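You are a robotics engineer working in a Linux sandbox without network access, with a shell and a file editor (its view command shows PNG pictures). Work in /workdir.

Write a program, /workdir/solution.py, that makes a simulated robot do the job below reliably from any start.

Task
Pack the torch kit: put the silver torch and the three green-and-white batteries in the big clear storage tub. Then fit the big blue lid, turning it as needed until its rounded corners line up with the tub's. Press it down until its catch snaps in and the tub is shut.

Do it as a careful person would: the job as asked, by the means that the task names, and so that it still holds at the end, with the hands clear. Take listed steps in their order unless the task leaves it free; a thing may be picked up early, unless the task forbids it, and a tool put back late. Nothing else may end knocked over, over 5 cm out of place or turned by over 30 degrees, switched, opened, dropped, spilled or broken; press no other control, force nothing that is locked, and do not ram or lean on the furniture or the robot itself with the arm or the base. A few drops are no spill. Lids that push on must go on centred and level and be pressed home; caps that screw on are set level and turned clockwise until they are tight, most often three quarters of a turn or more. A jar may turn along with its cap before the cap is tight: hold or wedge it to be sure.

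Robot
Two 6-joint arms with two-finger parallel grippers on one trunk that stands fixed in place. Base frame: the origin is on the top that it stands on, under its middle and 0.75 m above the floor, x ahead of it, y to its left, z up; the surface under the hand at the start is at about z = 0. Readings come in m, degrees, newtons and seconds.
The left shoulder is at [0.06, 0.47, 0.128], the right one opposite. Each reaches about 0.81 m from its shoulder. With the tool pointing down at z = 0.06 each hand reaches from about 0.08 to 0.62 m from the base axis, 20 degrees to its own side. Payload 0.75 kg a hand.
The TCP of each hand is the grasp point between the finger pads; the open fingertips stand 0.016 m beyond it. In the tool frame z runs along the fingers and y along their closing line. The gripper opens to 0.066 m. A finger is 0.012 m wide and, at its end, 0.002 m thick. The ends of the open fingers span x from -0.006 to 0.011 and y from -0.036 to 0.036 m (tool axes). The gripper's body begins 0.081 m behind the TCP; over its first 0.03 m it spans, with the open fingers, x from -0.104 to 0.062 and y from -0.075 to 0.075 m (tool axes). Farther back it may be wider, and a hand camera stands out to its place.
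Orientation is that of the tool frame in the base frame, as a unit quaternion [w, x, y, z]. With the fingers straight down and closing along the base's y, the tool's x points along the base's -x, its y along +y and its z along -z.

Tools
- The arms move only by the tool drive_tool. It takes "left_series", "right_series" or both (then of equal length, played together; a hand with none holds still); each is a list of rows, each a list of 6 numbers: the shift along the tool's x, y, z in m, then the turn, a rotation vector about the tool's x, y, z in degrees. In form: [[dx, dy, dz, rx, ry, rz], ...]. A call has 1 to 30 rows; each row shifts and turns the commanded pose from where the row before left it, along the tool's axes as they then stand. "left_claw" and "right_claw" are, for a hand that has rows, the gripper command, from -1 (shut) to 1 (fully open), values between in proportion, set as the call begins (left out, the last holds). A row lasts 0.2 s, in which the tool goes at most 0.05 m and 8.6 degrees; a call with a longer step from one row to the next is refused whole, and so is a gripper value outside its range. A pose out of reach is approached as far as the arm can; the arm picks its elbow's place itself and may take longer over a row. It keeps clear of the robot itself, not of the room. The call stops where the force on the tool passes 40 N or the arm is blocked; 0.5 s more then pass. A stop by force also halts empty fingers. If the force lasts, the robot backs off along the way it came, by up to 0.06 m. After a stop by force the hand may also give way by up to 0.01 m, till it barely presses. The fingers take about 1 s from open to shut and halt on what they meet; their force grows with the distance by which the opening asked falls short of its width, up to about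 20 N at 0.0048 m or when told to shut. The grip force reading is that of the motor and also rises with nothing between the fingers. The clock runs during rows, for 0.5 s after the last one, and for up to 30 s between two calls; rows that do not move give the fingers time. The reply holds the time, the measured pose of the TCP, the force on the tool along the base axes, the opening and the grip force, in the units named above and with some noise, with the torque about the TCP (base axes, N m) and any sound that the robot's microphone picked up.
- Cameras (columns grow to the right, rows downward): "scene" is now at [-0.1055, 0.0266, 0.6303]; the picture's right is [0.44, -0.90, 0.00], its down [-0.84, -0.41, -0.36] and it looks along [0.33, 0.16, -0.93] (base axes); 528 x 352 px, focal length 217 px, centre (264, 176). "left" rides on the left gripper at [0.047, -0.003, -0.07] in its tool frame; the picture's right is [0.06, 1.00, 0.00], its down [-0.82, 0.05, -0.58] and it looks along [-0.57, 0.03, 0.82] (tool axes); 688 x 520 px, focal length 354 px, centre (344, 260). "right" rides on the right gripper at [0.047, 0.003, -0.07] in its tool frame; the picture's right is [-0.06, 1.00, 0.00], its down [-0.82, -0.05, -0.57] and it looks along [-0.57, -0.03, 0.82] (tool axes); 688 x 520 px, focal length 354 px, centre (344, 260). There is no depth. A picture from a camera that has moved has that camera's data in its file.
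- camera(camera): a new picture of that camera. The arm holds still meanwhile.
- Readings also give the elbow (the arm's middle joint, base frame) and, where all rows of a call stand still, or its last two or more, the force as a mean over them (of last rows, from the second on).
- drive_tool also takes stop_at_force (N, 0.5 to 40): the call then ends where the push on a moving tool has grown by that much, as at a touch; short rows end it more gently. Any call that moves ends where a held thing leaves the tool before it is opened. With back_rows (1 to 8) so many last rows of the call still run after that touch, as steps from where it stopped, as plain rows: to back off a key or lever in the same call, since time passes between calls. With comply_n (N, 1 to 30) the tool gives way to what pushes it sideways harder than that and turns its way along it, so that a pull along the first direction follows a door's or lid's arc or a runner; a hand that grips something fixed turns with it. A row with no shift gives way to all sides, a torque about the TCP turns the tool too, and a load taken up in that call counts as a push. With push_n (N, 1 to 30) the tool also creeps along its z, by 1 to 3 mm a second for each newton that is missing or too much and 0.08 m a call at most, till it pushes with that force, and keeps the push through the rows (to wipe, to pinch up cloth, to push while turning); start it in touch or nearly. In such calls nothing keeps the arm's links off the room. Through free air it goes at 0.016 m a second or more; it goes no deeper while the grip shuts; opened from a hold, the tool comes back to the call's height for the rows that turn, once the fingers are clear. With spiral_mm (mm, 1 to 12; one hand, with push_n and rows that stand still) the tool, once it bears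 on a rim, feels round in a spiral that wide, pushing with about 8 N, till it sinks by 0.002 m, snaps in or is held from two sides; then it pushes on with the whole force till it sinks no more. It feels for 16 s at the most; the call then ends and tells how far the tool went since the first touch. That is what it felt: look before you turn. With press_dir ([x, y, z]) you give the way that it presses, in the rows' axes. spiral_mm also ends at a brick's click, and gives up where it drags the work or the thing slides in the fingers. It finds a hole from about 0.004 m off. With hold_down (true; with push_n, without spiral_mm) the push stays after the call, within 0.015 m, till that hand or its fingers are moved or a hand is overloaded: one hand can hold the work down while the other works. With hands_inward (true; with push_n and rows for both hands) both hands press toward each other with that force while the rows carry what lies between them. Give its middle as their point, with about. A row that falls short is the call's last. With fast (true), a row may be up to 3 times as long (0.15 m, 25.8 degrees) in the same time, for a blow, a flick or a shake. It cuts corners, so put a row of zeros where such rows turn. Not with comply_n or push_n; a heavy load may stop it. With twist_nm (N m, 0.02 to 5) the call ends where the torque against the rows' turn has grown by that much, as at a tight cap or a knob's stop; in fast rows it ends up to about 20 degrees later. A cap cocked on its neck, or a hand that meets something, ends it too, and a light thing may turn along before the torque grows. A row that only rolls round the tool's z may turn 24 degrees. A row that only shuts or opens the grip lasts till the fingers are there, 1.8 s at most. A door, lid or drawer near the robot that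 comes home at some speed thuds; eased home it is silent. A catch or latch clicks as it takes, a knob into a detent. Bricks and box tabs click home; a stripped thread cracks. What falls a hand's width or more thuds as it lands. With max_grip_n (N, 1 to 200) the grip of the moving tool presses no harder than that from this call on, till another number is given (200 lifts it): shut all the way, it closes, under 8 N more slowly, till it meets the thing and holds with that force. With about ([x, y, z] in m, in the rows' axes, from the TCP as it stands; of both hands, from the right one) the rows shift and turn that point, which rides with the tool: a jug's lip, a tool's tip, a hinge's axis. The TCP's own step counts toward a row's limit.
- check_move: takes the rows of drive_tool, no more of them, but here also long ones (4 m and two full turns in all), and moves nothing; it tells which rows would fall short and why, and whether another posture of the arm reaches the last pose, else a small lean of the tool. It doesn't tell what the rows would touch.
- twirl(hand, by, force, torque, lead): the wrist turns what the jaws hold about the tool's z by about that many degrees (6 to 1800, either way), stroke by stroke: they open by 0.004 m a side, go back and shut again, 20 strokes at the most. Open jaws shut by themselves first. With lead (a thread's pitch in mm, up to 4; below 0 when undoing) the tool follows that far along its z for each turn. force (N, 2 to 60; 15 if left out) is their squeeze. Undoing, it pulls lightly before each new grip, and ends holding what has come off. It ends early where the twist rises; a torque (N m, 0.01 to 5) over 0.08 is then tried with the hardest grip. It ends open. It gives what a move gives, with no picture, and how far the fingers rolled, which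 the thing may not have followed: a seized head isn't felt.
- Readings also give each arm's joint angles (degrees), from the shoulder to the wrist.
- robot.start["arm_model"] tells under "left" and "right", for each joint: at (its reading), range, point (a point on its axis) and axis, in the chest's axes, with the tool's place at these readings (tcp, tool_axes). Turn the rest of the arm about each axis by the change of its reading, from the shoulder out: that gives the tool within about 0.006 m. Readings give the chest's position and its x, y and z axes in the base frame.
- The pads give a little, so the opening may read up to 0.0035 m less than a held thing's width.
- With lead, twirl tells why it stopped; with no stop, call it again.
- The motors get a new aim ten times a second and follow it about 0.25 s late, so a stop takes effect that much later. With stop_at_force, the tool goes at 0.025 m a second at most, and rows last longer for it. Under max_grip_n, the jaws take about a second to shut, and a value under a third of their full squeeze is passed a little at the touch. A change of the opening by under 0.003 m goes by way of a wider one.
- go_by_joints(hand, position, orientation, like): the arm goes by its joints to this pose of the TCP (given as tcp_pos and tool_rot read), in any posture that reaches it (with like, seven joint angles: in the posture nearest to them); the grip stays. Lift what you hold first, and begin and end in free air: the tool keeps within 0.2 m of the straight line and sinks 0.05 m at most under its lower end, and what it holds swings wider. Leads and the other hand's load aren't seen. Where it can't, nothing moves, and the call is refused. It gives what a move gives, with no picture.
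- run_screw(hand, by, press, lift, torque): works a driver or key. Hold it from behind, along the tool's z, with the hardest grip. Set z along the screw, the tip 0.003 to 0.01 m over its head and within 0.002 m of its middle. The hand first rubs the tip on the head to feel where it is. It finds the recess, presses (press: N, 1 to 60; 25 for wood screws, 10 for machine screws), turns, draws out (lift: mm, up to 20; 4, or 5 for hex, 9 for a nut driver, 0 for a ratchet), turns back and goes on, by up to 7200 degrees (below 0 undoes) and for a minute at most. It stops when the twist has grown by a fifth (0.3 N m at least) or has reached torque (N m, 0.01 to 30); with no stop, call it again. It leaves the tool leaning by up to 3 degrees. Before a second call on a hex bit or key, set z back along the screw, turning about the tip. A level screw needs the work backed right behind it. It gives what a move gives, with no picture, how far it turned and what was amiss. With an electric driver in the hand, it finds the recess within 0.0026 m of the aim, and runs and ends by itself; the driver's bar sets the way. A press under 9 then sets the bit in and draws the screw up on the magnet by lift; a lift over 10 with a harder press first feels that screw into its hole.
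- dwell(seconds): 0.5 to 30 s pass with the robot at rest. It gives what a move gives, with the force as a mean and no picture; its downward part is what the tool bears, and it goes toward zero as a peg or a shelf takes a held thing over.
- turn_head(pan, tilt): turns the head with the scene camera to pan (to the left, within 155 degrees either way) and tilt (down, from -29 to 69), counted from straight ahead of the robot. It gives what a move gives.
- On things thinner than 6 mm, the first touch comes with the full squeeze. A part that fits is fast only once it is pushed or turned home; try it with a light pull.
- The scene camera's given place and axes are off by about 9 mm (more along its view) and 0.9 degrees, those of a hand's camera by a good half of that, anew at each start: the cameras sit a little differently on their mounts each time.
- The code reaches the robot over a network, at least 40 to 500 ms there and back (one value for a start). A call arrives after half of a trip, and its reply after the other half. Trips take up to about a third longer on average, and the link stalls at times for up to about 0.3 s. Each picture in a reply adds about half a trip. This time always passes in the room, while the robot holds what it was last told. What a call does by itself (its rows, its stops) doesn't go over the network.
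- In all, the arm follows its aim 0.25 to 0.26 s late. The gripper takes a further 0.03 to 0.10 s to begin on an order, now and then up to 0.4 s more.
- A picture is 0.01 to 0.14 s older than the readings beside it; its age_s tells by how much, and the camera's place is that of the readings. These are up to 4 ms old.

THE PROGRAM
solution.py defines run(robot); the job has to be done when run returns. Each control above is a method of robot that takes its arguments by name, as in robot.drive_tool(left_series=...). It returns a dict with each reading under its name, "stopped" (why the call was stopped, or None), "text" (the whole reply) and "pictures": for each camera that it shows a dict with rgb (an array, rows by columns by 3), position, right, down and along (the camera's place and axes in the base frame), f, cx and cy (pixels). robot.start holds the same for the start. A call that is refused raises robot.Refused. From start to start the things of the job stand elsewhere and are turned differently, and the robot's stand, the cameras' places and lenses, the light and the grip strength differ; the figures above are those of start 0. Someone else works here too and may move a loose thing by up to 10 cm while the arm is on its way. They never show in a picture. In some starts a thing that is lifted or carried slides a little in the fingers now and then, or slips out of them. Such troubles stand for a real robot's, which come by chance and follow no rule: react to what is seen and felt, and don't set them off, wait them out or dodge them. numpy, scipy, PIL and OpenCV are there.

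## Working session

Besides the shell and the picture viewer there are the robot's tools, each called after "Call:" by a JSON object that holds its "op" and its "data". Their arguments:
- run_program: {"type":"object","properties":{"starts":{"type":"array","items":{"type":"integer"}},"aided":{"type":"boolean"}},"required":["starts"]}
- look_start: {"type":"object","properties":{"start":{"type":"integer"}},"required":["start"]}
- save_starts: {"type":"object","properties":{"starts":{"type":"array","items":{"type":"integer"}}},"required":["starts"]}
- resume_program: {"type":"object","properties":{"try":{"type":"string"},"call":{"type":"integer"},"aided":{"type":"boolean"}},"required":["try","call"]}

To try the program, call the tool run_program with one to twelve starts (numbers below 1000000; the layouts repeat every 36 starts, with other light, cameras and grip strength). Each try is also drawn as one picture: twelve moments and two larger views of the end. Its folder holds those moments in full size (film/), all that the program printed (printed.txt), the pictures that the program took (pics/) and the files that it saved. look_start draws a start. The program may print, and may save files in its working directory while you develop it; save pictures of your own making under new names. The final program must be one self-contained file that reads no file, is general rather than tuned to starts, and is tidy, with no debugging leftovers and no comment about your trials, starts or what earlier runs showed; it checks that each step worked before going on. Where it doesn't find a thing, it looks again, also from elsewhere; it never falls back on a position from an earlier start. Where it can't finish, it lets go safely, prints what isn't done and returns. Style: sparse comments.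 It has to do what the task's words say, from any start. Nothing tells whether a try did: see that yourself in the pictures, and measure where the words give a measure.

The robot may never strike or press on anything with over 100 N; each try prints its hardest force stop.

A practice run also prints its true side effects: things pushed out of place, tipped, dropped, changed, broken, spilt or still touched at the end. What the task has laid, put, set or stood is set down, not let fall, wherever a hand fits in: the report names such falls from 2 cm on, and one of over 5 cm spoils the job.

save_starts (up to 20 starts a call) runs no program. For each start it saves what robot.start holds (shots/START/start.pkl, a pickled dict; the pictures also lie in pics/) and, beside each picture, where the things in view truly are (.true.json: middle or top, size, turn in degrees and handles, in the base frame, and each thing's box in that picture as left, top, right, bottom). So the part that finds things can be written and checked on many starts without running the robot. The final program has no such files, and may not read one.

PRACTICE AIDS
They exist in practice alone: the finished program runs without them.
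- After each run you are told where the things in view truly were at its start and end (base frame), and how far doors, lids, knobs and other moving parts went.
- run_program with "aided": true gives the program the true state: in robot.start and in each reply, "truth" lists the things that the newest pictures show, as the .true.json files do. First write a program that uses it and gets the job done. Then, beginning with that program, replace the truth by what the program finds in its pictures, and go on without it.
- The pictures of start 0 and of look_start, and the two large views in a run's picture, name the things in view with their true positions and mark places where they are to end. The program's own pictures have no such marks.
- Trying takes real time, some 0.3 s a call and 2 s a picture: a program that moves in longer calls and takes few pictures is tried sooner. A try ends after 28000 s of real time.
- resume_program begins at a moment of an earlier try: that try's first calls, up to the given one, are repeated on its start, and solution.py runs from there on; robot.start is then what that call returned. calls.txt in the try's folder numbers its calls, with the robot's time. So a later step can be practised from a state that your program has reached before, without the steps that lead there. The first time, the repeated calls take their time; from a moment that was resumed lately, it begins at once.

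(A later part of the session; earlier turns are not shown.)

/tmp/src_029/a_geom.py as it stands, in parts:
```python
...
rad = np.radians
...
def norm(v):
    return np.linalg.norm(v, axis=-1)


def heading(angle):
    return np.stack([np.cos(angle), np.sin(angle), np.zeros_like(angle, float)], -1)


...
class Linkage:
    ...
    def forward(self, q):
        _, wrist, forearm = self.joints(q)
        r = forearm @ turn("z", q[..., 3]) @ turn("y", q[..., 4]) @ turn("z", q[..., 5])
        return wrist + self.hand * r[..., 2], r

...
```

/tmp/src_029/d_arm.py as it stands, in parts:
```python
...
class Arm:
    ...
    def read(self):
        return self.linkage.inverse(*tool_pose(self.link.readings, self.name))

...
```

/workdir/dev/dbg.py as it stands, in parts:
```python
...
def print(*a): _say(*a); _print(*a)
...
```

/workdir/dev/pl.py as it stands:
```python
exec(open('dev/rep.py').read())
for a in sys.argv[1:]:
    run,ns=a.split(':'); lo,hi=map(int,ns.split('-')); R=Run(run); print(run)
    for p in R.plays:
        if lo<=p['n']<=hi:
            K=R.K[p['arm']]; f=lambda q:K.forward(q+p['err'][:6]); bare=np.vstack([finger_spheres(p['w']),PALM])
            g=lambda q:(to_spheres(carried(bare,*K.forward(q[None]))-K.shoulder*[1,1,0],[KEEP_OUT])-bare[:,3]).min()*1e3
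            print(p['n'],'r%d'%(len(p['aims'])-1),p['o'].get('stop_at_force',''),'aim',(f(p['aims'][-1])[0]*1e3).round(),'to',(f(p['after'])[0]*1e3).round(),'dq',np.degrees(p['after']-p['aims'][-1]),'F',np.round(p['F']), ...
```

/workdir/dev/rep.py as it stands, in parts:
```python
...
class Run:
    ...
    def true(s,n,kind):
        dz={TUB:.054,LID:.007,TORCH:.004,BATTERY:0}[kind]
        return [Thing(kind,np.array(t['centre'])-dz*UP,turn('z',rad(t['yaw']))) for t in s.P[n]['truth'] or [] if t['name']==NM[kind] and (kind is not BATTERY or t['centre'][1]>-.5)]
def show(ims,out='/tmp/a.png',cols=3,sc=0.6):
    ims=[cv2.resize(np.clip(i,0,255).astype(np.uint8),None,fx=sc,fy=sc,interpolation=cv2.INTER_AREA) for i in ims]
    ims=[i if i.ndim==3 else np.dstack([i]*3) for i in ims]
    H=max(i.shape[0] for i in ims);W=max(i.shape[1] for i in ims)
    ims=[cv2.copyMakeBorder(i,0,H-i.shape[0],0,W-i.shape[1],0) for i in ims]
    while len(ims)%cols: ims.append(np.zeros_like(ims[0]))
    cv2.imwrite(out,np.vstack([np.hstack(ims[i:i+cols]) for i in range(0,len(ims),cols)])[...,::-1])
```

```bash
cd /workdir; cat > /tmp/v.py <<'E'
import sys
exec(open('dev/rep.py').read())
R=Run(sys.argv[1]); print(sorted(R.P))
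show([R.P[int(n)]['data']['rgb'] for n in sys.argv[2:]],cols=min(3,len(sys.argv)-2),sc=0.75)
for n in sys.argv[2:]: print(n,[(t['name'],t['centre'],t['yaw'],t['tilt']) for t in R.P[int(n)]['truth'] or [] if t['name'] in('torch','clear storage tub','blue tub lid')])
E
python /tmp/v.py 029_start34 66 93 108 110 112 114; python dev/pl.py 029_start34:66-78 029_start34:93-114 | cut -c1-220
```

```text
[4, 6, 7, 9, 11, 14, 15, 18, 19, 21, 23, 25, 27, 30, 33, 34, 36, 38, 40, 42, 44, 46, 48, 50, 52, 53, 55, 56, 59, 63, 66, 85, 90, 93, 108, 110, 112, 114, 130, 134, 138, 142, 146, 149, 162, 164, 175, 180]
66 [('torch', [0.28, 0.037, 0.022], -90.0, 0), ('clear storage tub', [0.29, -0.163, 0.054], -90.0, 0)]
93 [('torch', [0.273, 0.044, 0.021], -80.0, 36), ('clear storage tub', [0.29, -0.166, 0.054], -89.0, 0)]
108 [('torch', [0.275, -0.156, 0.131], 133.0, 75), ('clear storage tub', [0.299, -0.277, 0.054], -75.0, 0), ('blue tub lid', [0.295, -0.511, 0.007], -90.0, 0)]
110 [('torch', [0.275, -0.156, 0.131], 133.0, 75), ('clear storage tub', [0.299, -0.278, 0.054], -75.0, 0), ('blue tub lid', [0.295, -0.512, 0.007], -90.0, 0)]
112 [('torch', [0.286, -0.266, 0.129], 151.0, 77), ('clear storage tub', [0.302, -0.391, 0.054], -80.0, 0), ('blue tub lid', [0.291, -0.624, 0.007], -88.0, 0)]
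114 [('torch', [0.286, -0.266, 0.129], 151.0, 77), ('clear storage tub', [0.302, -0.391, 0.054], -80.0, 0), ('blue tub lid', [0.291, -0.624, 0.007], -88.0, 0)]
029_start34
67 r12 20 aim [280.  53.  53.] to [279.  49.  43.] dq [ 0.1  0.9  0.3 -0.3  0.3 -0.3] F [ -5. -16.   2.] w54.3 ko 372/370 
68 r6 20 aim [285.  55.  38.] to [284.  52.  28.] dq [ 0.   0.8  0.2 -0.2  0.2 -0. ] F [ -6. -15.   3.] w54.3 ko 374/372 
69 r5 13 aim [282.  53.  25.] to [284.  54.  26.] dq [-0.3  0.1 -0.6  0.2  0.3 -0. ] F [ -3. -12.  -2.] w54.0 ko 371/373 row 5 (right hand):
70 r4 13 aim [283.  52.  25.] to [284.  54.  26.] dq [-0.   0.1 -0.4  0.   0.1  0. ] F [-1. -2. -1.] w53.8 ko 371/372 row 3 (right hand):
71 r2  aim [284.  54.  26.] to [284.  54.  27.] dq [-0.   0.1 -0.2  0.   0.3 -0.2] F [ 1.  2. -1.] w54.3 ko 372/373 
72 r5  aim [284.  54.  26.] to [284.  52.  26.] dq [-0.  -0.  -0.1  0.1  0.6 -0.1] F [ 0.  0. -0.] w36.1 ko 372/371 
73 r4 13 aim [285.  53.  26.] to [285.  52.  26.] dq [-0.   0.1 -0.3  0.1  0.5 -0.2] F [-1. -2.  3.] w36.1 ko 372/372 
74 r2  aim [285.  52.  26.] to [285.  52.  26.] dq [-0.   0.  -0.1  0.1  0.1 -0.3] F [-3. -5.  2.] w36.1 ko 372/372 
75 r5  aim [285.  52.  26.] to [285.  52.  26.] dq [-0.1  0.  -0.1  0.3  0.1 -0.3] F [ -3. -11.   1.] w28.0 ko 372/372 
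76 r8  aim [262.  47. 103.] to [263.  45.  76.] dq [-0.1  3.2 -0.6 -0.   0.5 -0.5] F [ 3.  7. -6.] w0.2 ko 370/368 
77 r1  aim [262.  47. 122.] to [264.  45.  79.] dq [-0.1  4.   1.1 -0.5 -1.3  1.2] F [2. 9. 3.] w0.2 ko 376/368 row 1 (right hand):
029_start34
94 r11 20 aim [271.  64.  50.] to [270.  60.  40.] dq [ 0.   0.6  0.6 -0.2  0.2  0.1] F [ -6. -16.   2.] w53.6 ko 374/371 
95 r2  aim [276.  62.  48.] to [273.  60.  37.] dq [ 0.3  0.8  0.4 -0.4  0.1 -0.2] F [ -6. -14.   2.] w53.6 ko 375/372 
96 r5 20 aim [275.  67.  35.] to [273.  63.  24.] dq [-0.   0.9  0.1 -0.2  0.6  0.1] F [ -7. -16.   1.] w53.6 ko 376/374 
97 r4 13 aim [271.  65.  21.] to [273.  65.  20.] dq [-0.3  0.3 -0.3  0.3  0.2 -0.5] F [-3. -5. -1.] w53.6 ko 374/374 row 4 (right hand):
98 r2 13 aim [273.  67.  26.] to [273.  65.  20.] dq [-0.1  0.3  0.5  0.  -0.3 -0.1] F [-3. -8.  1.] w53.7 ko 376/374 
99 r2  aim [273.  65.  20.] to [273.  65.  20.] dq [-0.   0.1 -0.2  0.   0.2 -0. ] F [ -6. -10.   2.] w53.6 ko 374/374 
100 r5  aim [273.  65.  20.] to [272.  65.  20.] dq [ 0.   0.1 -0.1  0.   0.2  0. ] F [-4. -9.  1.] w36.4 ko 374/374 
101 r3 13 aim [275.  63.  21.] to [274.  64.  19.] dq [ 0.1  0.4 -0.4  0.   0.3 -0.1] F [-4. -7.  5.] w36.8 ko 373/374 
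102 r2  aim [274.  64.  19.] to [274.  64.  19.] dq [ 0.  -0.   0.  -0.  -0.   0.2] F [ -7. -17.   5.] w36.8 ko 374/374 
103 r5  aim [274.  64.  19.] to [271.  64.  19.] dq [ 0.2  0.  -0.   0.2  0.4  0.1] F [ -6. -13.   8.] w27.1 ko 374/373 
104 r8  aim [273.  49.  99.] to [271.  48.  59.] dq [ 0.2  4.4 -0.4 -0.1 -0.1 -0. ] F [ 4. 12. -7.] w27.1 ko 370/366 
105 r1  aim [275.  50. 106.] to [271.  47.  73.] dq [ 0.2  3.1  0.4  0.  -0.1 -0. ] F [  0.  -0. -10.] w27.1 ko 374/368 
106 r30  aim [275.  -6. 164.] to [275.  -2. 141.] dq [ 0.1  2.8 -0.1  0.2 -0.5 -0.4] F [ 6. 18. -2.] w28.6 ko 344/341 
107 r28  aim [ 295. -165.  175.] to [ 294. -160.  161.] dq [ 0.2  2.1 -0.2  0.5 -0.2 -0.1] F [ 8. 15. -2.] w28.6 ko 259/257 
111 r8  aim [ 308. -268.  168.] to [ 307. -266.  160.] dq [ 0.4  1.4 -0.1  0.1  0.3  0.9] F [ 8. 13.  1.] w28.6 ko 192/190 
```

View /tmp/a.png

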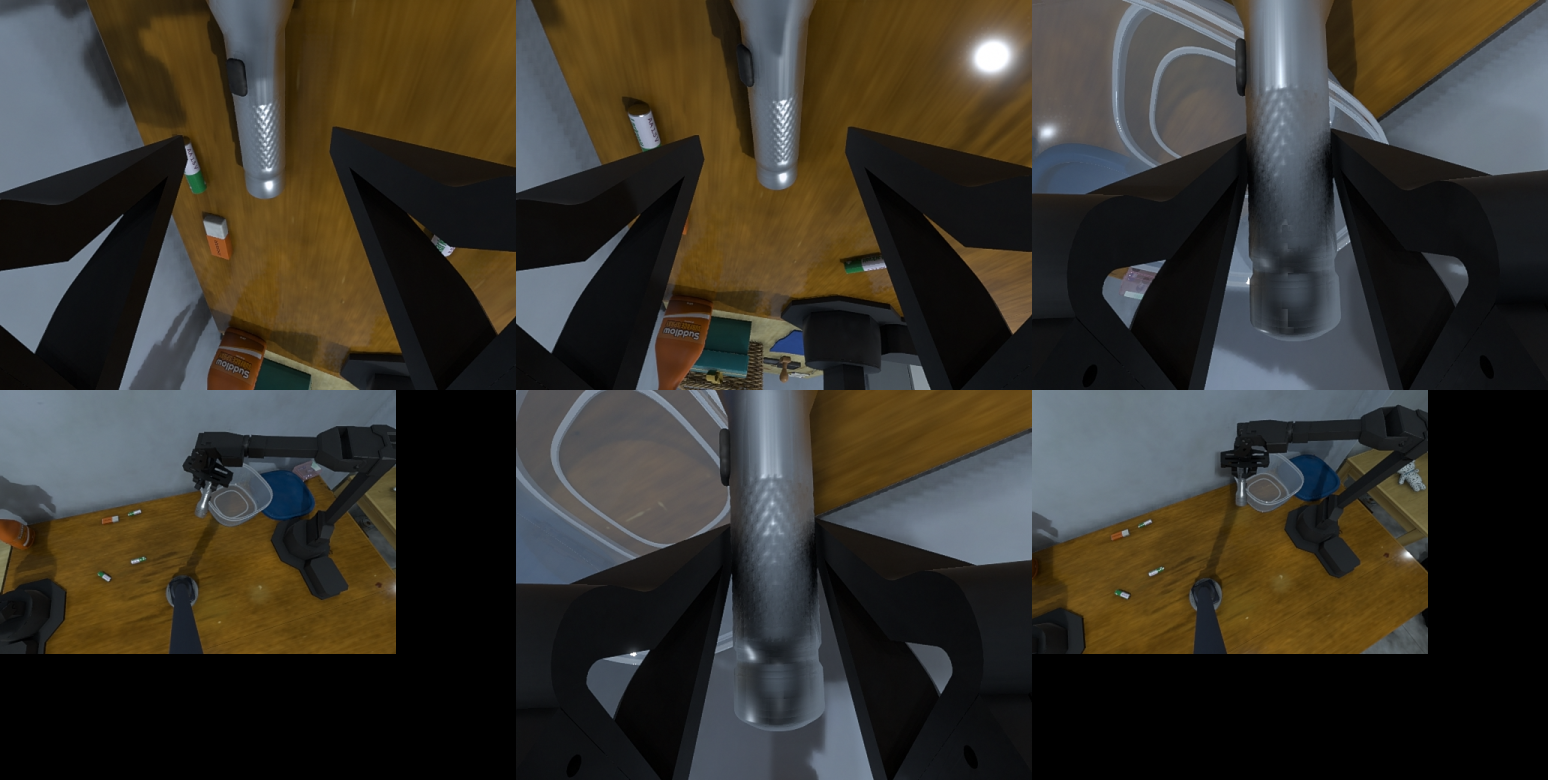

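```bash
cd /workdir; cat > dev/hang.py <<'E'
import sys,re
exec(open('dev/rep.py').read())
for run in sys.argv[1:]:
    try: R=Run(run)
    except Exception as e: continue
    out=[]
    for n,P in R.P.items():
        for h in ('left','right'):
            pl=[p for p in R.plays if p['n']<n and p['arm']==h]
            if not pl or not 0.02<pl[-1]['w']<0.031 or P['cam']!=h: continue
            p,r=R.K[h].forward(pl[-1]['after']+pl[-1]['err'][:6])
            for t in P['truth'] or []:
                if t['name']=='torch' and norm(np.array(t['centre'])-p)<0.07:
                    d=np.array(t['centre'])-p; ax=heading(rad(t['yaw']))
                    out.append('#%d %s along %.0f dz %.0f tilt %s w %.1f lean %d'%(n,h[0],d@ax*1e3,d[2]*1e3,t['tilt'],pl[-1]['w']*1e3,np.degrees(np.arccos(-r[2,2]))))
    print(run,out)
E
python dev/hang.py $(ls runs | grep -E '^02[5-9]_'); python - <<'E'
import json,glob
print(open(sorted(glob.glob('/workdir/shots/34/pics/*scene.true.json'))[0]).read()[:900])
E
```

```text
025_start13 []
026_start1 ['#76 l along 6 dz -0 tilt 18 w 27.5 lean 8']
026_start13 ['#77 l along 18 dz -4 tilt 15 w 27.9 lean 8']
026_start2 ['#78 l along 18 dz 0 tilt 6 w 26.3 lean 6']
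026_start25 ['#77 l along 18 dz 3 tilt 3 w 26.5 lean 7']
026_start33 []
026_start35 ['#78 l along 17 dz 0 tilt 13 w 27.1 lean 9']
026_start4 ['#73 l along 18 dz 3 tilt 1 w 25.9 lean 6']
026_start5 ['#73 l along 14 dz 3 tilt 2 w 26.3 lean 7']
027_start0 []
027_start1 ['#319 l along 4 dz 2 tilt 10 w 26.2 lean 8']
027_start11 ['#170 l along -23 dz 0 tilt 24 w 26.7 lean 2', '#220 l along -22 dz 1 tilt 14 w 27.1 lean 0', '#291 l along 4 dz 4 tilt 1 w 25.8 lean 0']
027_start13 ['#143 l along -13 dz -3 tilt 20 w 29.3 lean 4', '#177 l along -11 dz -2 tilt 21 w 28.7 lean 11', '#215 l along -13 dz -12 tilt 62 w 28.4 lean 11']
027_start33 ['#217 r along -8 dz 1 tilt 16 w 27.7 lean 20', '#220 r along -8 dz 1 tilt 9 w 27.7 lean 21']
027_start35 []
027_start4 ['#174 l along 18 dz 4 tilt 8 w 26.2 lean 10', '#177 l along 19 dz 3 tilt 6 w 26.1 lean 8']
027_start5 []
028_start0 ['#72 l along 10 dz 2 tilt 2 w 26.1 lean 7']
028_start1 ['#89 l along -1 dz -2 tilt 18 w 28.0 lean 7']
028_start11 ['#75 l along 6 dz -1 tilt 16 w 27.8 lean 7']
028_start13 []
028_start25 ['#76 l along 1 dz 2 tilt 4 w 26.4 lean 6']
028_start35 ['#75 l along 17 dz 0 tilt 10 w 27.2 lean 7']
028_start4 ['#76 l along 19 dz 4 tilt 3 w 25.8 lean 0']
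028_start5 ['#75 l along 15 dz 3 tilt 3 w 26.5 lean 7']
029_start14 ['#83 l along 9 dz -4 tilt 6 w 28.7 lean 19']
029_start17 ['#74 l along 8 dz -19 tilt 22 w 27.7 lean 14', '#112 l along 12 dz -1 tilt 18 w 28.0 lean 1']
029_start19 ['#75 l along 17 dz -4 tilt 44 w 28.0 lean 23']
029_start22 ['#75 l along 16 dz -1 tilt 21 w 27.0 lean 20']
029_start3 ['#81 r along 3 dz -3 tilt 17 w 28.1 lean 14']
029_start30 ['#75 l along 10 dz 0 tilt 4 w 26.6 lean 8']
029_start34 ['#108 r along 16 dz -30 tilt 75 w 28.6 lean 13', '#112 r along 18 dz -31 tilt 77 w 28.6 lean 14']
029_start48 ['#80 l along 11 dz 3 tilt 5 w 26.3 lean 1']
029_start8 ['#73 l along 18 dz 6 tilt 1 w 26.7 lean 7']
{"time_s": 0.0, "things": [{"name": "torch", "centre": [0.28, 0.037, 0.022], "size": [0.167, 0.044, 0.044], "yaw": -90.0, "tilt": 0, "foot_top_z": [0.0, 0.044], "handles": [[0.279, 0.06, 0.018]], "box": [184, 186, 243, 211]}, {"name": "clear storage tub", "centre": [0.29, -0.163, 0.054], "size": [0.241, 0.241, 0.108], "yaw": -90.0, "tilt": 0, "foot_top_z": [0.0, 0.109], "box": [235, 133, 328, 217]}, {"name": "battery", "centre": [0.148, 0.127, 0.007], "size": [0.05, 0.014, 0.014], "yaw": -88.0, "tilt": 0, "foot_top_z": [0.0, 0.014], "box": [176, 247, 196, 257]}, {"name": "battery", "centre": [0.35, 0.121, 0.007], "size": [0.05, 0.014, 0.014], "yaw": 97.0, "tilt": 0, "foot_top_z": [0.0, 0.014], "box": [175, 183, 193, 191]}, {"name": "battery", "centre": [0.12, 0.245, 0.007], "size": [0.05, 0.014, 0.014], "yaw": 46.0, "tilt": 0, "foot_top_z": [0.0, 0.014], "box": [130, 266, 148, 281]}, {"n
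```

```bash
cd /workdir; grep -v -E "^\S+ +\S+ +(see|misfit)" runs/029_start22/log.txt | tail -n +5 | cut -c1-190
```

```text
[ 153 #54] kit ['torch at [186. 118.  18.] err [2. 2. 0.] yaw -1.7 sc 0.78', 'battery at [244. 389.   7.] err [4.2 3.5 0. ] yaw 0.2 sc 0.71', 'battery at [219. 239.   7.] err [1.8 1.7 0. ] y
[ 163 #57]  see l torch at [182. 116.  18.] err [-2.  0.  0.] yaw 2.6 sc 0.83 el 57
[ 163 #57]  grip left elbow 108 c0.3 lean 15 roll 7 w 0.0294 0.054 place left elbow 54 c1.4 lean 20 roll 15 [255.7 -95.2  24.8]
[ 178 #60]  agreement 0.73
[ 197 #71]  took w 0.0270 from-plan [2.2 1.8 2.2] torch at [172. 129.  66.] err [0.3 0.6 1.7] yaw 1.9 sc 0.83
[ 224 #84]  laid pos-plan [ 2.3 -3.3  5. ] lean 21 F [-2.2, 7.9, 2.3]
[ 236 #88]  see l battery at [238. 386.   7.] err [-2.3  1.4  0. ] yaw -1.9 sc 0.86 el 55
[ 236 #88]  grip left elbow 130 c0.2 lean 0 roll 0 w 0.014 0.032 place left elbow 61 c2.2 lean 33 roll 24 [ 306.7 -128.5   27.5]
[ 247 #91]  see l battery at [237. 387.   7.] err [-3.3  2.5  0. ] yaw 0.4 sc 0.85 el 72
[ 267 #102]  took w 0.0127 from-plan [-0.9 -1.   0.2] battery at [236. 388.  58.] err [-4.5  2.7  0.4] yaw -0.7 sc 0.86
[ 296 #114]  laid pos-plan [ 4.4 -2.1  3.8] lean 32 F [-6.6, 15.5, 1.4]
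[ 308 #118]  see l battery at [215. 240.   7.] err [-2.3  2.7  0. ] yaw -2.5 sc 0.79 el 74
[ 308 #118]  grip left elbow 115 c0.2 lean 0 roll 0 w 0.014 0.032 place left elbow 37 c2.4 lean 16 roll 16 [215.3 -68.3  21.9]
[ 318 #121]  see l battery at [215. 240.   7.] err [-1.6  3.   0. ] yaw -1.2 sc 0.77 el 72
[ 338 #132]  took w 0.0126 from-plan [0.  0.5 1. ] battery at [218. 239.  59.] err [-1.2  4.2  0.4] yaw -1.1 sc 0.79
[ 362 #143]  laid pos-plan [-4.7 -4.8  4.6] lean 17 F [-2.1, 1.8, 0.6]
[ 373 #147]  see l battery at [376. 275.   7.] err [-1.9  3.   0. ] yaw 3.2 sc 0.59 el 51
[ 373 #147]  grip left elbow 102 c0.7 lean 18 roll 12 w 0.014 0.032 place left elbow 100 c4.2 lean 21 roll 16 [107.5  36.4  19. ]
[ 387 #150]  see l battery at [376. 275.   7.] err [-2.4  3.3  0. ] yaw 1.3 sc 0.80 el 77
[ 405 #160]  took w 0.0129 from-plan [ 3.1 -3.9 -0.8] battery at [365. 265.  58.] err [-0.   3.1 -0.4] yaw -0.7 sc 0.59
[ 425 #166]  tub moved 6.9 tub at [265. -76.   0.] err [1.2 0.2 0. ] yaw -2.2 sc 151.00
[ 441 #174]  laid pos-plan [-0.3 -1.1  0.6] lean 15 F [1.1, -2.2, 0.2]
[ 446 #178]  see l battery at [123.  56.   7.] err [-0.6  0.7  0. ] yaw -0.8 sc 0.77 el 87
[ 446 #178]  grip left elbow 101 c0.2 lean 14 roll 0 w 0.014 0.032 place left elbow 64 c2.0 lean 32 roll 3 [326.6 -98.2  27.5]
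[ 460 #182]  see l battery at [123.  55.   7.] err [-1.1  0.   0. ] yaw -0.5 sc 0.79 el 58
[ 483 #194]  took w 0.0130 from-plan [-0.8 -0.9  3.5] battery at [122.  67.  61.] err [-1.5 -0.6  2.9] yaw 0.4 sc 0.77
[ 508 #207]  laid pos-plan [ 0.2 -4.   5.6] lean 33 F [-0.6, 2.3, 1.5]
[ 527 #212]  stock hidden 0 ['torch at [264. -83.  18.] err [-8.1  4.9 -4. ] yaw 0.5 sc 0.83', 'battery at [ 330. -106.    7.] err [-0.6  1.9 -4. ] yaw -0.3 sc 0.77', 'battery at [210. -81. 
[ 527 #212]  pinch right elbow 146 c0.9 lean 29 roll 8 [  -6.5 -121.8   19.8] seat right elbow 108 c0.1 lean 29 roll 8 [  -9.2 -121.7  119.8]
[ 542 #217]  reference [ 1.  -0.4 -1.3] [ 0.3 -0.6  1.7] 289.0
[ 573 #236]  took w 0.0170 from-plan [ 2.1 -1.6  1.2] lid at [ 290. -349.   49.] err [ 2.8  2.5 43.7] yaw 0.1 sc 96.00
[ 574 #237] STOP stopped in row 3 (right hand): the held thing left the tool; the commanded pose is now the measured one
[ 574 #237] drive trouble stopped in row 3 (right hand): the held thing left the tool; the commanded pose is now the measured one aim [-11.  -33.9 127.5  14.7  59.4 -14.7] read [-11.  -23.5 
[ 574 #237] Setback: stopped in row 3 (right hand): the held thing left the tool; the commanded pose is now the measured one
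[ 574 #237] recover
[ 593 #246] locate lid at [ 287. -354.    0.] err [ 0.  -3.2  0. ] yaw 0.0 sc 164.00 tilt 0 [{'name': 'blue tub lid', 'centre': [0.287, -0.351, 0.007], 'size': [0.257, 0.257, 0.014], 'yaw': 
[ 593 #246]  pinch right elbow 146 c1.7 lean 29 roll 8 [  -6.5 -121.8   19.8] seat right elbow 108 c0.2 lean 29 roll 8 [  -9.2 -121.7  119.8]
[ 609 #253]  reference [ 0.5  0.3 -2.4] [ 0.2 -0.5  1.7] 248.0
[ 635 #269]  took w 0.0001 from-plan [ 2.1 -0.8  1.5] lid at [ 289. -355.   49.] err [ 1.9 -2.1 49.2] yaw -0.3 sc 164.00
[ 635 #270] STOP stopped in row 1 (right hand): the held thing left the tool; the commanded pose is now the measured one
[ 635 #270] drive trouble stopped in row 1 (right hand): the held thing left the tool; the commanded pose is now the measured one aim [-13.2 -33.9 127.2  14.8  60.2 -16.2] read [-13.1 -22.6 
[ 635 #270] Setback: stopped in row 1 (right hand): the held thing left the tool; the commanded pose is now the measured one
[ 635 #270] recover
[ 658 #280] locate lid at [ 288. -356.    0.] err [ 0.6 -2.8  0. ] yaw 1.0 sc 176.00 tilt 0 [{'name': 'blue tub lid', 'centre': [0.287, -0.353, 0.007], 'size': [0.257, 0.257, 0.014], 'yaw': 
[ 658 #280]  pinch right elbow 145 c1.3 lean 29 roll 8 [  -4.5 -121.9   19.8] seat right elbow 108 c0.3 lean 29 roll 8 [  -9.2 -121.7  119.8]
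[ 672 #286]  reference [ 0.  -0.  -2.9] [ 0.2 -0.5  1.8] 239.0
[ 698 #302]  took w 0.0166 from-plan [ 0.9 -1.2  1.5] lid at [ 291. -356.   51.] err [ 0.6  2.1 49.9] yaw -0.6 sc 176.00
[ 700 #303] STOP stopped in row 3 (right hand): the held thing left the tool; the commanded pose is now the measured one
[ 700 #303] drive trouble stopped in row 3 (right hand): the held thing left the tool; the commanded pose is now the measured one aim [-13.7 -33.7 127.2  15.1  60.  -16.4] read [-13.4 -23.7 
[ 700 #303] Setback: stopped in row 3 (right hand): the held thing left the tool; the commanded pose is now the measured one
[ 700 #303] recover
[ 720 #312] locate lid at [ 290. -361.    0.] err [-0.1 -3.   0. ] yaw -0.7 sc 183.00 tilt 0 [{'name': 'blue tub lid', 'centre': [0.29, -0.358, 0.007], 'size': [0.257, 0.257, 0.014], 'yaw': 
[ 720 #312]  pinch right elbow 146 c1.6 lean 29 roll 8 [  -8.  -121.7   19.8] seat right elbow 108 c0.3 lean 29 roll 8 [  -9.2 -121.7  119.8]
[ 734 #318]  tub moved 5.3 tub at [266. -73.  -0.] err [ 2.2  2.9 -0. ] yaw -0.5 sc 187.00
[ 734 #318]  reference [-1.  -2.6 -2.5] [ 0.1 -0.4  0.1] 224.0
[ 763 #337]  took w 0.0162 from-plan [ 0.4 -3.3  1.3] lid at [ 290. -360.   49.] err [ 0.7 -3.2  1.8] yaw 0.0 sc 183.00
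[ 767 #340]  held lid at [ 290. -359.  164.] err [ 0.1 -1.4  1.5] yaw -0.2 sc 118.00 tilt 1 true [1] w 0.0159
[ 777 #345]  misfit 0.165 [2.2 3.4] seen [ -2.2   1.1 166.2] tw [-0.5 -0.9  0.8] sc 65/224 TRUE [  0.   2. 166.] yaw 0 tilt 1
[ 781 #350]  misfit 0.13 [0.5 2.5] seen [ -1.3  -0.4 127.8] tw [-0.1 -0.1  0.1] sc 87/224 TRUE [  1.   0. 128.] yaw -1 tilt 0
[ 786 #355]  misfit 0.113 [1.2 1.1] seen [ -0.6   0.6 113. ] tw [-0.2 -0.5  0.6] sc 95/224 TRUE [  1.   2. 114.] yaw -1 tilt 0
[ 797 #363]  laid pos-plan [2.3 3.1 3.3] lean 29 F [-0.3, 0.7, 0.3]
[ 800 #365]  misfit 0.1 [1.3 6.3] seen [  0.7   0.8 104.8] tw [-0.1 -0.7  0.4] sc 87/187 TRUE [  2.   3. 108.] yaw -1 tilt 0
[ 823 #374]  press 22 [265.1 -71.3 130.9] [-7.4, -13.0, -5.2]
[ 826 #375]  press 32 [266.3 -68.8 128.8] [-3.2, -7.1, -2.1]
[ 848 #384] locate lid at [270. -68. 107.] err [ 1.3  0.  -1.5] yaw 0.0 sc 194.00 tilt 2 [{'name': 'blue tub lid', 'centre': [0.269, -0.068, 0.115], 'size': [0.257, 0.257, 0.014], 'yaw': -90
[ 848 #384]  pinch right elbow 109 c0.6 lean 36 roll 6 [  -8.1 -121.3   23. ] seat right elbow 111 c0.3 lean 35 roll 8 [  -7.  -122.   119.4]
[ 868 #390]  reference [-0.7  5.5  2.7] [-0.9  0.3  0.2] 22.0
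[ 891 #403] STOP stopped in row 9 (right hand): the held thing left the tool; the commanded pose is now the measured one
[ 891 #403] drive trouble stopped in row 9 (right hand): the held thing left the tool; the commanded pose is now the measured one aim [ 72.8  -3.7 109.3 -37.6  59.2  89.3] read [ 72.6  -1.  
[ 891 #403] Setback: stopped in row 9 (right hand): the held thing left the tool; the commanded pose is now the measured one
[ 891 #403] recover
[ 915 #411] locate lid at [268. -69.  99.] err [ 1.4 -1.  -1.4] yaw 0.0 sc 190.00 tilt 1 [{'name': 'blue tub lid', 'centre': [0.267, -0.068, 0.107], 'size': [0.257, 0.257, 0.014], 'yaw': -88
[ 915 #411]  pinch right elbow 112 c0.6 lean 36 roll 7 [  -3.8 -121.7   21.1] seat right elbow 111 c0.3 lean 35 roll 8 [  -7.  -121.9  119.4]
[ 931 #416]  tub moved 7.3 tub at [267. -67.  -0.] err [ 0.3  0.8 -0. ] yaw -1.5 sc 68.00
[ 931 #416]  reference [-0.1 -0.5  0.7] [-1.2 -0.3  0.9] 58.0
[ 958 #432]  took w 0.0162 from-plan [1.4 0.9 1.9] lid at [271. -70. 147.] err [ 1.6 -1.3  0.3] yaw 0.5 sc 190.00
[ 959 #435]  held lid at [270. -68. 164.] err [ 2.   0.2 -1.2] yaw -0.5 sc 107.00 tilt 1 true [1] w 0.0162
[ 962 #439]  misfit 0.165 [3.4 5.1] seen [ -1.5   0.5 166.3] tw [ 1.8 -0.2 -0.5] sc 71/58 TRUE [ -4.   1. 168.] yaw 0 tilt 0
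[ 966 #444]  misfit 0.13 [1.  0.8] seen [ -1.5   3.  130.1] tw [0.1 0.3 0.1] sc 74/58 TRUE [ -4.   3. 132.] yaw 1 tilt 2
[ 971 #449]  misfit 0.113 [0.5 1.5] seen [ -1.    2.6 114.2] tw [0.2 0.  0.2] sc 79/58 TRUE [ -3.   2. 116.] yaw 1 tilt 1
[ 982 #457]  laid pos-plan [ 0.7 -0.  -2.5] lean 34 F [0.3, 1.2, 0.5]
[ 985 #459]  misfit 0.1 [2.8 2. ] seen [ 2.3  1.4 99.3] tw [ 0.3 -0.5  0.2] sc 94/68 TRUE [  0.   0. 100.] yaw 0 tilt 0
[ 999 #464] ['heard: snap']
[1004 #467]  press 22 [268.5 -65.  123.4] [-5.7, -13.0, -4.5]
[1010 #471] recover
[1019 #473] The tub is shut.
[1019 #473] end
```

```bash
cd /workdir; for r in $(ls runs | grep -E '^02[6-9]_'); do grep -E "pinch|took.*lid|held lid" runs/$r/log.txt 2>/dev/null | sed -e 's/seat.*//' -e 's/lid at \[[^]]*\]//' | cut -c8-130 | sed "s/^/$r /" | sed 's/_start/./'; done; python dev/pl.py 029_start22:224-237 029_start22:325-338 | cut -c1-150
```

```text
027.11 301]  pinch right elbow 102 c0.3 lean 35 roll 8 [-121.6    9.    19.4] 
027.11 319]  took w 0.0161 from-plan [-0.2 -3.5 -1.3]  err [ 0.7 -8.3 -1.2] yaw -0.9 sc 117.00
027.33 230]  pinch right elbow 144 c0.4 lean 35 roll 8 [  -8.2 -121.7   19.4] 
027.33 249]  pinch right elbow 144 c0.2 lean 35 roll 8 [  -8.3 -121.7   19.4] 
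027.33 270]  took w 0.0160 from-plan [ 2.3 -0.5 -0.4]  err [ 1.5 -0.4  7.5] yaw 2.7 sc 165.00
027.33 293]  pinch right elbow 145 c0.2 lean 35 roll 8 [  -9.9 -121.6   19.4] 
027.33 315]  pinch right elbow 145 c0.2 lean 35 roll 8 [  -9.6 -121.6   19.4] 
027.33 337]  took w 0.0162 from-plan [ 0.9 -0.5  0.2]  err [ 2.4 -0.1  2. ] yaw 0.5 sc 160.00
027.4 189]  pinch right elbow 125 c0.6 lean 35 roll 8 [   7.9 -121.7   19.4] 
027.4 210]  took w 0.0155 from-plan [-1.1  0.  -0.6]  err [-8.1  1.4 -6.2] yaw 8.0 sc 115.00
028.11 276]  pinch left elbow 31 c2.8 lean 35 roll 8 [ -7.3 121.7  19.4] 
028.11 296]  took w 0.0159 from-plan [ 3.4 -0.3  4.9]  err [ 7.4 -0.3  1.9] yaw 0.0 sc 117.00
028.13 300]  pinch right elbow 125 c0.5 lean 35 roll 8 [   8.9 -121.6   19.4] 
028.13 319]  took w 0.0109 from-plan [-1.7  0.9 -0.1]  err [  1.2   1.6 -18.1] yaw 0.5 sc 112.00
028.13 330]  pinch right elbow 118 c0.8 lean 29 roll 8 [   8.  -121.7   19.8] 
028.13 353]  took w 0.0164 from-plan [-1.4  2.4  1.4]  err [ 2.3 -0.1  1.9] yaw 0.6 sc 136.00
028.25 319]  pinch right elbow 142 c0.3 lean 35 roll 8 [  -8.1 -121.7   19.4] 
028.25 340]  took w 0.0162 from-plan [0.8 1.1 3.1]  err [ 7.4 -1.2  3.1] yaw 1.4 sc 117.00
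028.4 299]  pinch right elbow 120 c0.2 lean 35 roll 8 [121.7  -8.4  19.4] 
028.4 319]  took w 0.0160 from-plan [1.9 3.5 4.4]  err [ 8.9 -6.7 14. ] yaw 0.3 sc 114.00
028.4 343]  pinch right elbow 121 c0.1 lean 35 roll 8 [121.  -15.4  19.4] 
028.4 364]  took w 0.0152 from-plan [1.6 0.3 0.9]  err [ 8.4 -6.8 11.8] yaw 1.9 sc 132.00
029.14 227]  pinch right elbow 145 c0.9 lean 29 roll 8 [  -7.  -121.8   19.8] 
029.14 248]  took w 0.0164 from-plan [ 2.5 -0.6  1.9]  err [ 4.7 -1.1  2.2] yaw 2.1 sc 115.00
029.14 251]  held  err [ 5.4 -5.7 -2.4] yaw 0.3 sc 113.00 tilt 1 true [1] w 0.0164
029.17 216]  pinch right elbow 149 c0.4 lean 35 roll 8 [-121.6   -9.    19.4] 
029.17 239]  took w 0.0161 from-plan [1.1 1.6 2.4]  err [-3.6 -0.6  1.8] yaw 0.9 sc 79.00
029.17 242]  held  err [ 4.  -2.1 -1.9] yaw -0.1 sc 92.00 tilt 2 true [1] w 0.0161
029.19 183]  pinch right elbow 146 c3.0 lean 29 roll 8 [  -8.5 -121.7   19.8] 
029.19 204]  took w 0.0165 from-plan [-0.2 -2.2  0.7]  err [-6.4  0.1  0.8] yaw 0.3 sc 88.00
029.19 207]  held  err [-0.2 -4.6 -5.2] yaw 0.0 sc 112.00 tilt 2 true [1] w 0.0165
029.22 212]  pinch right elbow 146 c0.9 lean 29 roll 8 [  -6.5 -121.8   19.8] 
029.22 236]  took w 0.0170 from-plan [ 2.1 -1.6  1.2]  err [ 2.8  2.5 43.7] yaw 0.1 sc 96.00
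029.22 246]  pinch right elbow 146 c1.7 lean 29 roll 8 [  -6.5 -121.8   19.8] 
029.22 269]  took w 0.0001 from-plan [ 2.1 -0.8  1.5]  err [ 1.9 -2.1 49.2] yaw -0.3 sc 164.00
029.22 280]  pinch right elbow 145 c1.3 lean 29 roll 8 [  -4.5 -121.9   19.8] 
029.22 302]  took w 0.0166 from-plan [ 0.9 -1.2  1.5]  err [ 0.6  2.1 49.9] yaw -0.6 sc 176.00
029.22 312]  pinch right elbow 146 c1.6 lean 29 roll 8 [  -8.  -121.7   19.8] 
029.22 337]  took w 0.0162 from-plan [ 0.4 -3.3  1.3]  err [ 0.7 -3.2  1.8] yaw 0.0 sc 183.00
029.22 340]  held  err [ 0.1 -1.4  1.5] yaw -0.2 sc 118.00 tilt 1 true [1] w 0.0159
029.22 384]  pinch right elbow 109 c0.6 lean 36 roll 6 [  -8.1 -121.3   23. ] 
029.22 411]  pinch right elbow 112 c0.6 lean 36 roll 7 [  -3.8 -121.7   21.1] 
029.22 432]  took w 0.0162 from-plan [1.4 0.9 1.9]  err [ 1.6 -1.3  0.3] yaw 0.5 sc 190.00
029.22 435]  held  err [ 2.   0.2 -1.2] yaw -0.5 sc 107.00 tilt 1 true [1] w 0.0162
029.3 216]  pinch right elbow 146 c0.4 lean 35 roll 8 [  -7.8 -121.7   19.4] 
029.3 237]  took w 0.0163 from-plan [ 2.2 -1.6  1.7]  err [ 5.  -1.2  9.5] yaw 2.0 sc 113.00
029.3 240]  held  err [ 9.7 -6.2 -2.6] yaw 0.5 sc 115.00 tilt 8 true [7] w 0.0163
029.30 227]  pinch right elbow 112 c0.3 lean 35 roll 8 [-121.7    8.3   19.4] 
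029.30 246]  took w 0.0161 from-plan [-0.9 -2.1 -2.1]  err [ 4.  -0.7 -1.7] yaw -0.2 sc 115.00
029.30 249]  held  err [ 4.  -4.9  3.4] yaw 0.7 sc 77.00 tilt 1 true [1] w 0.0161
029.48 198]  pinch left elbow 34 c1.8 lean 35 roll 8 [-121.7    7.9   19.4] 
029.48 218]  took w 0.0156 from-plan [ -3.5 -10.4   6.4]  err [ 2.9 -7.4 10.4] yaw 0.6 sc 116.00
029.48 221]  held  err [0.7 0.6 0.5] yaw 0.8 sc 70.00 tilt 4 true [4] w 0.0158
029.48 241]  pinch right elbow 107 c1.5 lean 29 roll 8 [-121.7    8.2   19.8] 
029.48 262]  took w 0.0160 from-plan [ 0.5 -1.5 -1.5]  err [-0.9  4.4  2.2] yaw -0.2 sc 134.00
029.48 265]  held  err [-0.9 -0.8  1.3] yaw 0.2 sc 79.00 tilt 3 true [2] w 0.0160
029.8 220]  pinch right elbow 117 c1.8 lean 29 roll 8 [-121.8    6.8   19.8] 
029.8 240]  took w 0.0158 from-plan [ 0.4 -4.6 -1. ]  err [-2.3 -8.5  0.3] yaw -0.8 sc 115.00
029.8 243]  held  err [-3.7 -4.5  0.3] yaw -0.6 sc 80.00 tilt 3 true [3] w 0.0158
029_start22
224 r5 20 aim [ 282. -470.   23.] to [ 283. -469.   23.] dq [-0.5  0.2 -0.1  1.8  0.4 -2.2] F [0. 0. 7.] w35.1 ko 11/12 
225 r4 13 aim [ 282. -468.   15.] to [ 282. -469.   22.] dq [-0.8 -2.2 -0.5 -5.3  2.2  5.3] F [-2. -2.  3.] w34.5 ko 10/11 row 4 (right hand):
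226 r4 13 aim [ 282. -468.   15.] to [ 284. -469.   22.] dq [-0.6 -2.  -0.5 -3.7  1.5  3.7] F [ 0. -0.  0.] w34.5 ko 10/12 row 4 (right hand):
227 r3 13 aim [ 283. -468.   16.] to [ 285. -469.   22.] dq [-0.2 -1.7 -0.4 -2.3  1.   2.4] F [ 3.  4. -3.] w34.7 ko 11/13 row 3 (right hand):
228 r3 13 aim [ 282. -469.   15.] to [ 285. -470.   22.] dq [ 0.2 -1.7 -0.8 -5.1  1.1  5.4] F [-2. -3.  4.] w34.7 ko 10/13 row 3 (right hand):
229 r2  aim [ 285. -470.   22.] to [ 285. -470.   22.] dq [ 0.  -0.  -0.  -0.1  0.   0.1] F [-4. -2.  4.] w34.7 ko 13/13 
230 r5  aim [ 285. -470.   22.] to [ 285. -470.   23.] dq [-0.2 -0.   0.   1.   0.  -1.1] F [ 2.  3. -2.] w23.9 ko 13/13 
231 r3 13 aim [ 282. -469.   15.] to [ 285. -469.   21.] dq [-0.1 -1.4 -0.5 -2.7  0.9  2.6] F [ 3.  4. -2.] w23.3 ko 10/13 row 3 (right hand):
232 r3 13 aim [ 282. -468.   15.] to [ 284. -470.   21.] dq [-0.1 -1.5 -0.7 -5.4  1.   5.4] F [-1. -3.  2.] w23.6 ko 10/12 row 3 (right hand):
233 r3 13 aim [ 282. -470.   15.] to [ 285. -470.   21.] dq [ 0.6 -1.6 -0.5 -4.5  0.4  5.1] F [-2.  0.  1.] w23.6 ko 9/13 row 3 (right hand):
234 r2  aim [ 285. -470.   21.] to [ 285. -470.   21.] dq [ 0.  -0.  -0.  -0.1  0.   0.1] F [-2. -1.  1.] w23.6 ko 13/13 
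235 r5  aim [ 285. -470.   21.] to [ 285. -470.   22.] dq [ 0.1 -0.1 -0.1 -0.7  0.1  0.9] F [-1. -2.  3.] w16.1 ko 13/13 
236 r7  aim [ 287. -470.   76.] to [ 283. -470.   68.] dq [-0.9  1.4  0.7  1.7 -0.2 -2.6] F [  4.   2. -10.] w17.0 ko 38/32 
237 r15  aim [ 283. -470.  190.] to [ 286. -472.   78.] dq [  0.   10.4  17.5   7.9 -26.1 -11.4] F [-2. -1.  8.] w0.1 ko 126/39 row 3 (right hand):
029_start22
325 r2  aim [ 288. -484.   41.] to [ 283. -481.   36.] dq [ 0.2  0.2  0.7  0.2  0.2 -0.4] F [-8.  4.  2.] w34.9 ko 20/15 
326 r4 20 aim [ 282. -480.   23.] to [ 284. -481.   24.] dq [-0.3 -0.  -0.3  0.1  0.2 -0. ] F [-1. -4.  8.] w34.9 ko 10/11 
327 r4 13 aim [ 282. -480.   15.] to [ 284. -481.   22.] dq [-0.5 -1.8 -0.7 -3.9  1.8  3.5] F [ 3.  4. -3.] w34.8 ko 8/10 row 4 (right hand):
328 r3 13 aim [ 282. -480.   15.] to [ 283. -482.   22.] dq [ 0.3 -2.  -0.8 -7.1  1.4  7.7] F [-2.  0.  2.] w34.8 ko 8/11 row 3 (right hand):
329 r2  aim [ 283. -482.   22.] to [ 283. -481.   22.] dq [ 0.  -0.   0.  -0.  -0.   0.1] F [-4. -0.  3.] w34.8 ko 11/11 
330 r5  aim [ 283. -482.   22.] to [ 284. -482.   23.] dq [-0.2 -0.1  0.1  1.1 -0.1 -1.5] F [-4.  4. -1.] w23.8 ko 11/11 
331 r3 13 aim [ 282. -482.   15.] to [ 284. -483.   21.] dq [ 0.5 -1.6 -0.4 -3.6  0.4  4.3] F [-2. -4.  4.] w23.2 ko 8/10 row 3 (right hand):
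332 r3 13 aim [ 285. -483.   17.] to [ 286. -484.   21.] dq [ 0.2 -1.2 -0.3 -3.4  0.5  3.8] F [ 2.  3. -2.] w23.4 ko 10/12 row 3 (right hand):
333 r3 13 aim [ 282. -480.   15.] to [ 285. -485.   22.] dq [-1.1 -1.3 -0.6 -2.2  1.   1.5] F [ 6.  5. -2.] w23.4 ko 8/11 row 3 (right hand):
334 r3 13 aim [ 282. -480.   15.] to [ 284. -485.   21.] dq [-0.6 -1.4 -0.7 -4.7  0.9  4.3] F [-3.  0.  3.] w23.2 ko 8/11 row 3 (right hand):
335 r2  aim [ 284. -485.   21.] to [ 284. -485.   21.] dq [-0.2  0.  -0.   0.3  0.2 -0.5] F [-3. -0.  4.] w23.2 ko 11/11 
336 r5  aim [ 284. -485.   21.] to [ 285. -485.   22.] dq [-0.5 -0.1 -0.   1.6  0.5 -2. ] F [1. 1. 1.] w16.2 ko 11/11 
337 r7  aim [ 287. -481.   76.] to [ 283. -482.   69.] dq [-0.6  1.2  0.5  0.3 -0.1 -0.9] F [  4.  -1. -12.] w16.2 ko 36/31 
338 r15  aim [ 283. -481.  191.] to [ 283. -482.  184.] dq [-0.1  1.4  0.3 -0.1 -0.1  0.1] F [ 3. -4. -9.] w15.9 ko 127/123 
```

```bash
cd /workdir; for s in 8 14 17; do echo == $s; grep -B4 -A3 -E "Setback" runs/029_start$s/log.txt | cut -c1-170; done
```

```text
== 8
[ 222 #86]  grip left elbow 124 c0.9 lean 21 roll 0 w 0.05 0.066 place left elbow 59 c0.2 lean 10 roll 0 [228.3 -20.4  21.6]
[ 232 #89]  see l battery at [ 40. 331.   7.] err [-1.  -3.3  0. ] yaw -1.3 sc 0.76 el 84
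[ 253 #101]  took w 0.0489 from-plan [-0.3  1.2 -0.8] battery at [ 34. 314.  58.] err [-3.4 -1.7 -0.3] yaw -0.1 sc 0.80
[ 275 #111]  laid pos-plan [ 2.4 -0.4  0.1] lean 10 F [1.8, -3.4, 1.0]
[ 296 #117] Setback: no battery where one was expected
[ 296 #117] recover
[ 310 #121]  see l battery at [234. 409.   7.] err [-3.1 -0.4  0. ] yaw -2.6 sc 0.77 el 85
[ 313 #123]  grip left elbow 131 c0.2 lean 9 roll 6 w 0.014 0.032 place left elbow 58 c0.9 lean 12 roll 10 [172.7  57.2  22. ]
[ 325 #127]  see l battery at [235. 408.   7.] err [-2.  -0.5  0. ] yaw -1.9 sc 0.82 el 78
[ 344 #138]  took w 0.0127 from-plan [-0.3  0.1 -1.3] battery at [232. 401.  57.] err [-3.8 -1.1 -0.7] yaw -1.2 sc 0.77
[ 352 #142]  tub moved 6.9 tub at [206.  16.   0.] err [-2.4 -2.5  0. ] yaw -0.7 sc 205.00
[ 364 #149] Setback: something is in the way
[ 364 #149] recover
[ 385 #158]  laid pos-plan [-1.  -0.3  0.4] lean 9 F [1.2, -2.1, 0.1]
[ 393 #163]  see l battery at [235. 409.   7.] err [-2.6 -0.2  0. ] yaw -2.6 sc 0.83 el 82
== 14
[ 250 #97]  see l battery at [217. 339.   7.] err [1.4 1.9 0. ] yaw -3.1 sc 0.84 el 68
[ 250 #97]  grip left elbow 127 c0.2 lean 7 roll 0 w 0.014 0.032 place left elbow 52 c2.1 lean 28 roll 2 [346.8 -91.1  28.7]
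[ 263 #100]  see l battery at [217. 338.   7.] err [0.9 1.4 0. ] yaw -1.2 sc 0.83 el 66
[ 281 #111]  took w 0.0127 from-plan [-1.1  1.4  0.5] battery at [212. 333.  58.] err [2.6 1.2 0.4] yaw -0.4 sc 0.84
[ 301 #121] Setback: something is in the way
[ 301 #121] recover
[ 324 #131]  laid pos-plan [0.5 0.2 0.3] lean 7 F [0.5, -2.8, 1.4]
[ 332 #136]  see l battery at [214. 339.   7.] err [-0.1  1.1  0. ] yaw -1.6 sc 0.82 el 72
== 17
[ 170 #56]  see l torch at [308. 214.  18.] err [ 1. -8.  0.] yaw -1.7 sc 0.69 el 53
[ 170 #56]  grip left elbow 94 c0.3 lean 15 roll 7 w 0.0294 0.054 place left elbow 80 c0.5 lean 14 roll 3 [221.8  17.8  23.3]
[ 181 #59]  agreement 0.34
[ 203 #70]  took w 0.0277 from-plan [-1.  -0.1  3.6] torch at [321. 219.  70.] err [ 4.9  1.9 21.7] yaw -0.6 sc 0.69
[ 230 #79] Setback: something is in the way
[ 230 #79] recover
[ 261 #90]  laid pos-plan [-2.4  0.6 20. ] lean 15 F [-3.2, 2.8, -0.9]
[ 270 #95]  see l torch at [300. 215.  18.] err [ 0.4 -1.4  0. ] yaw 0.2 sc 0.76 el 80
```

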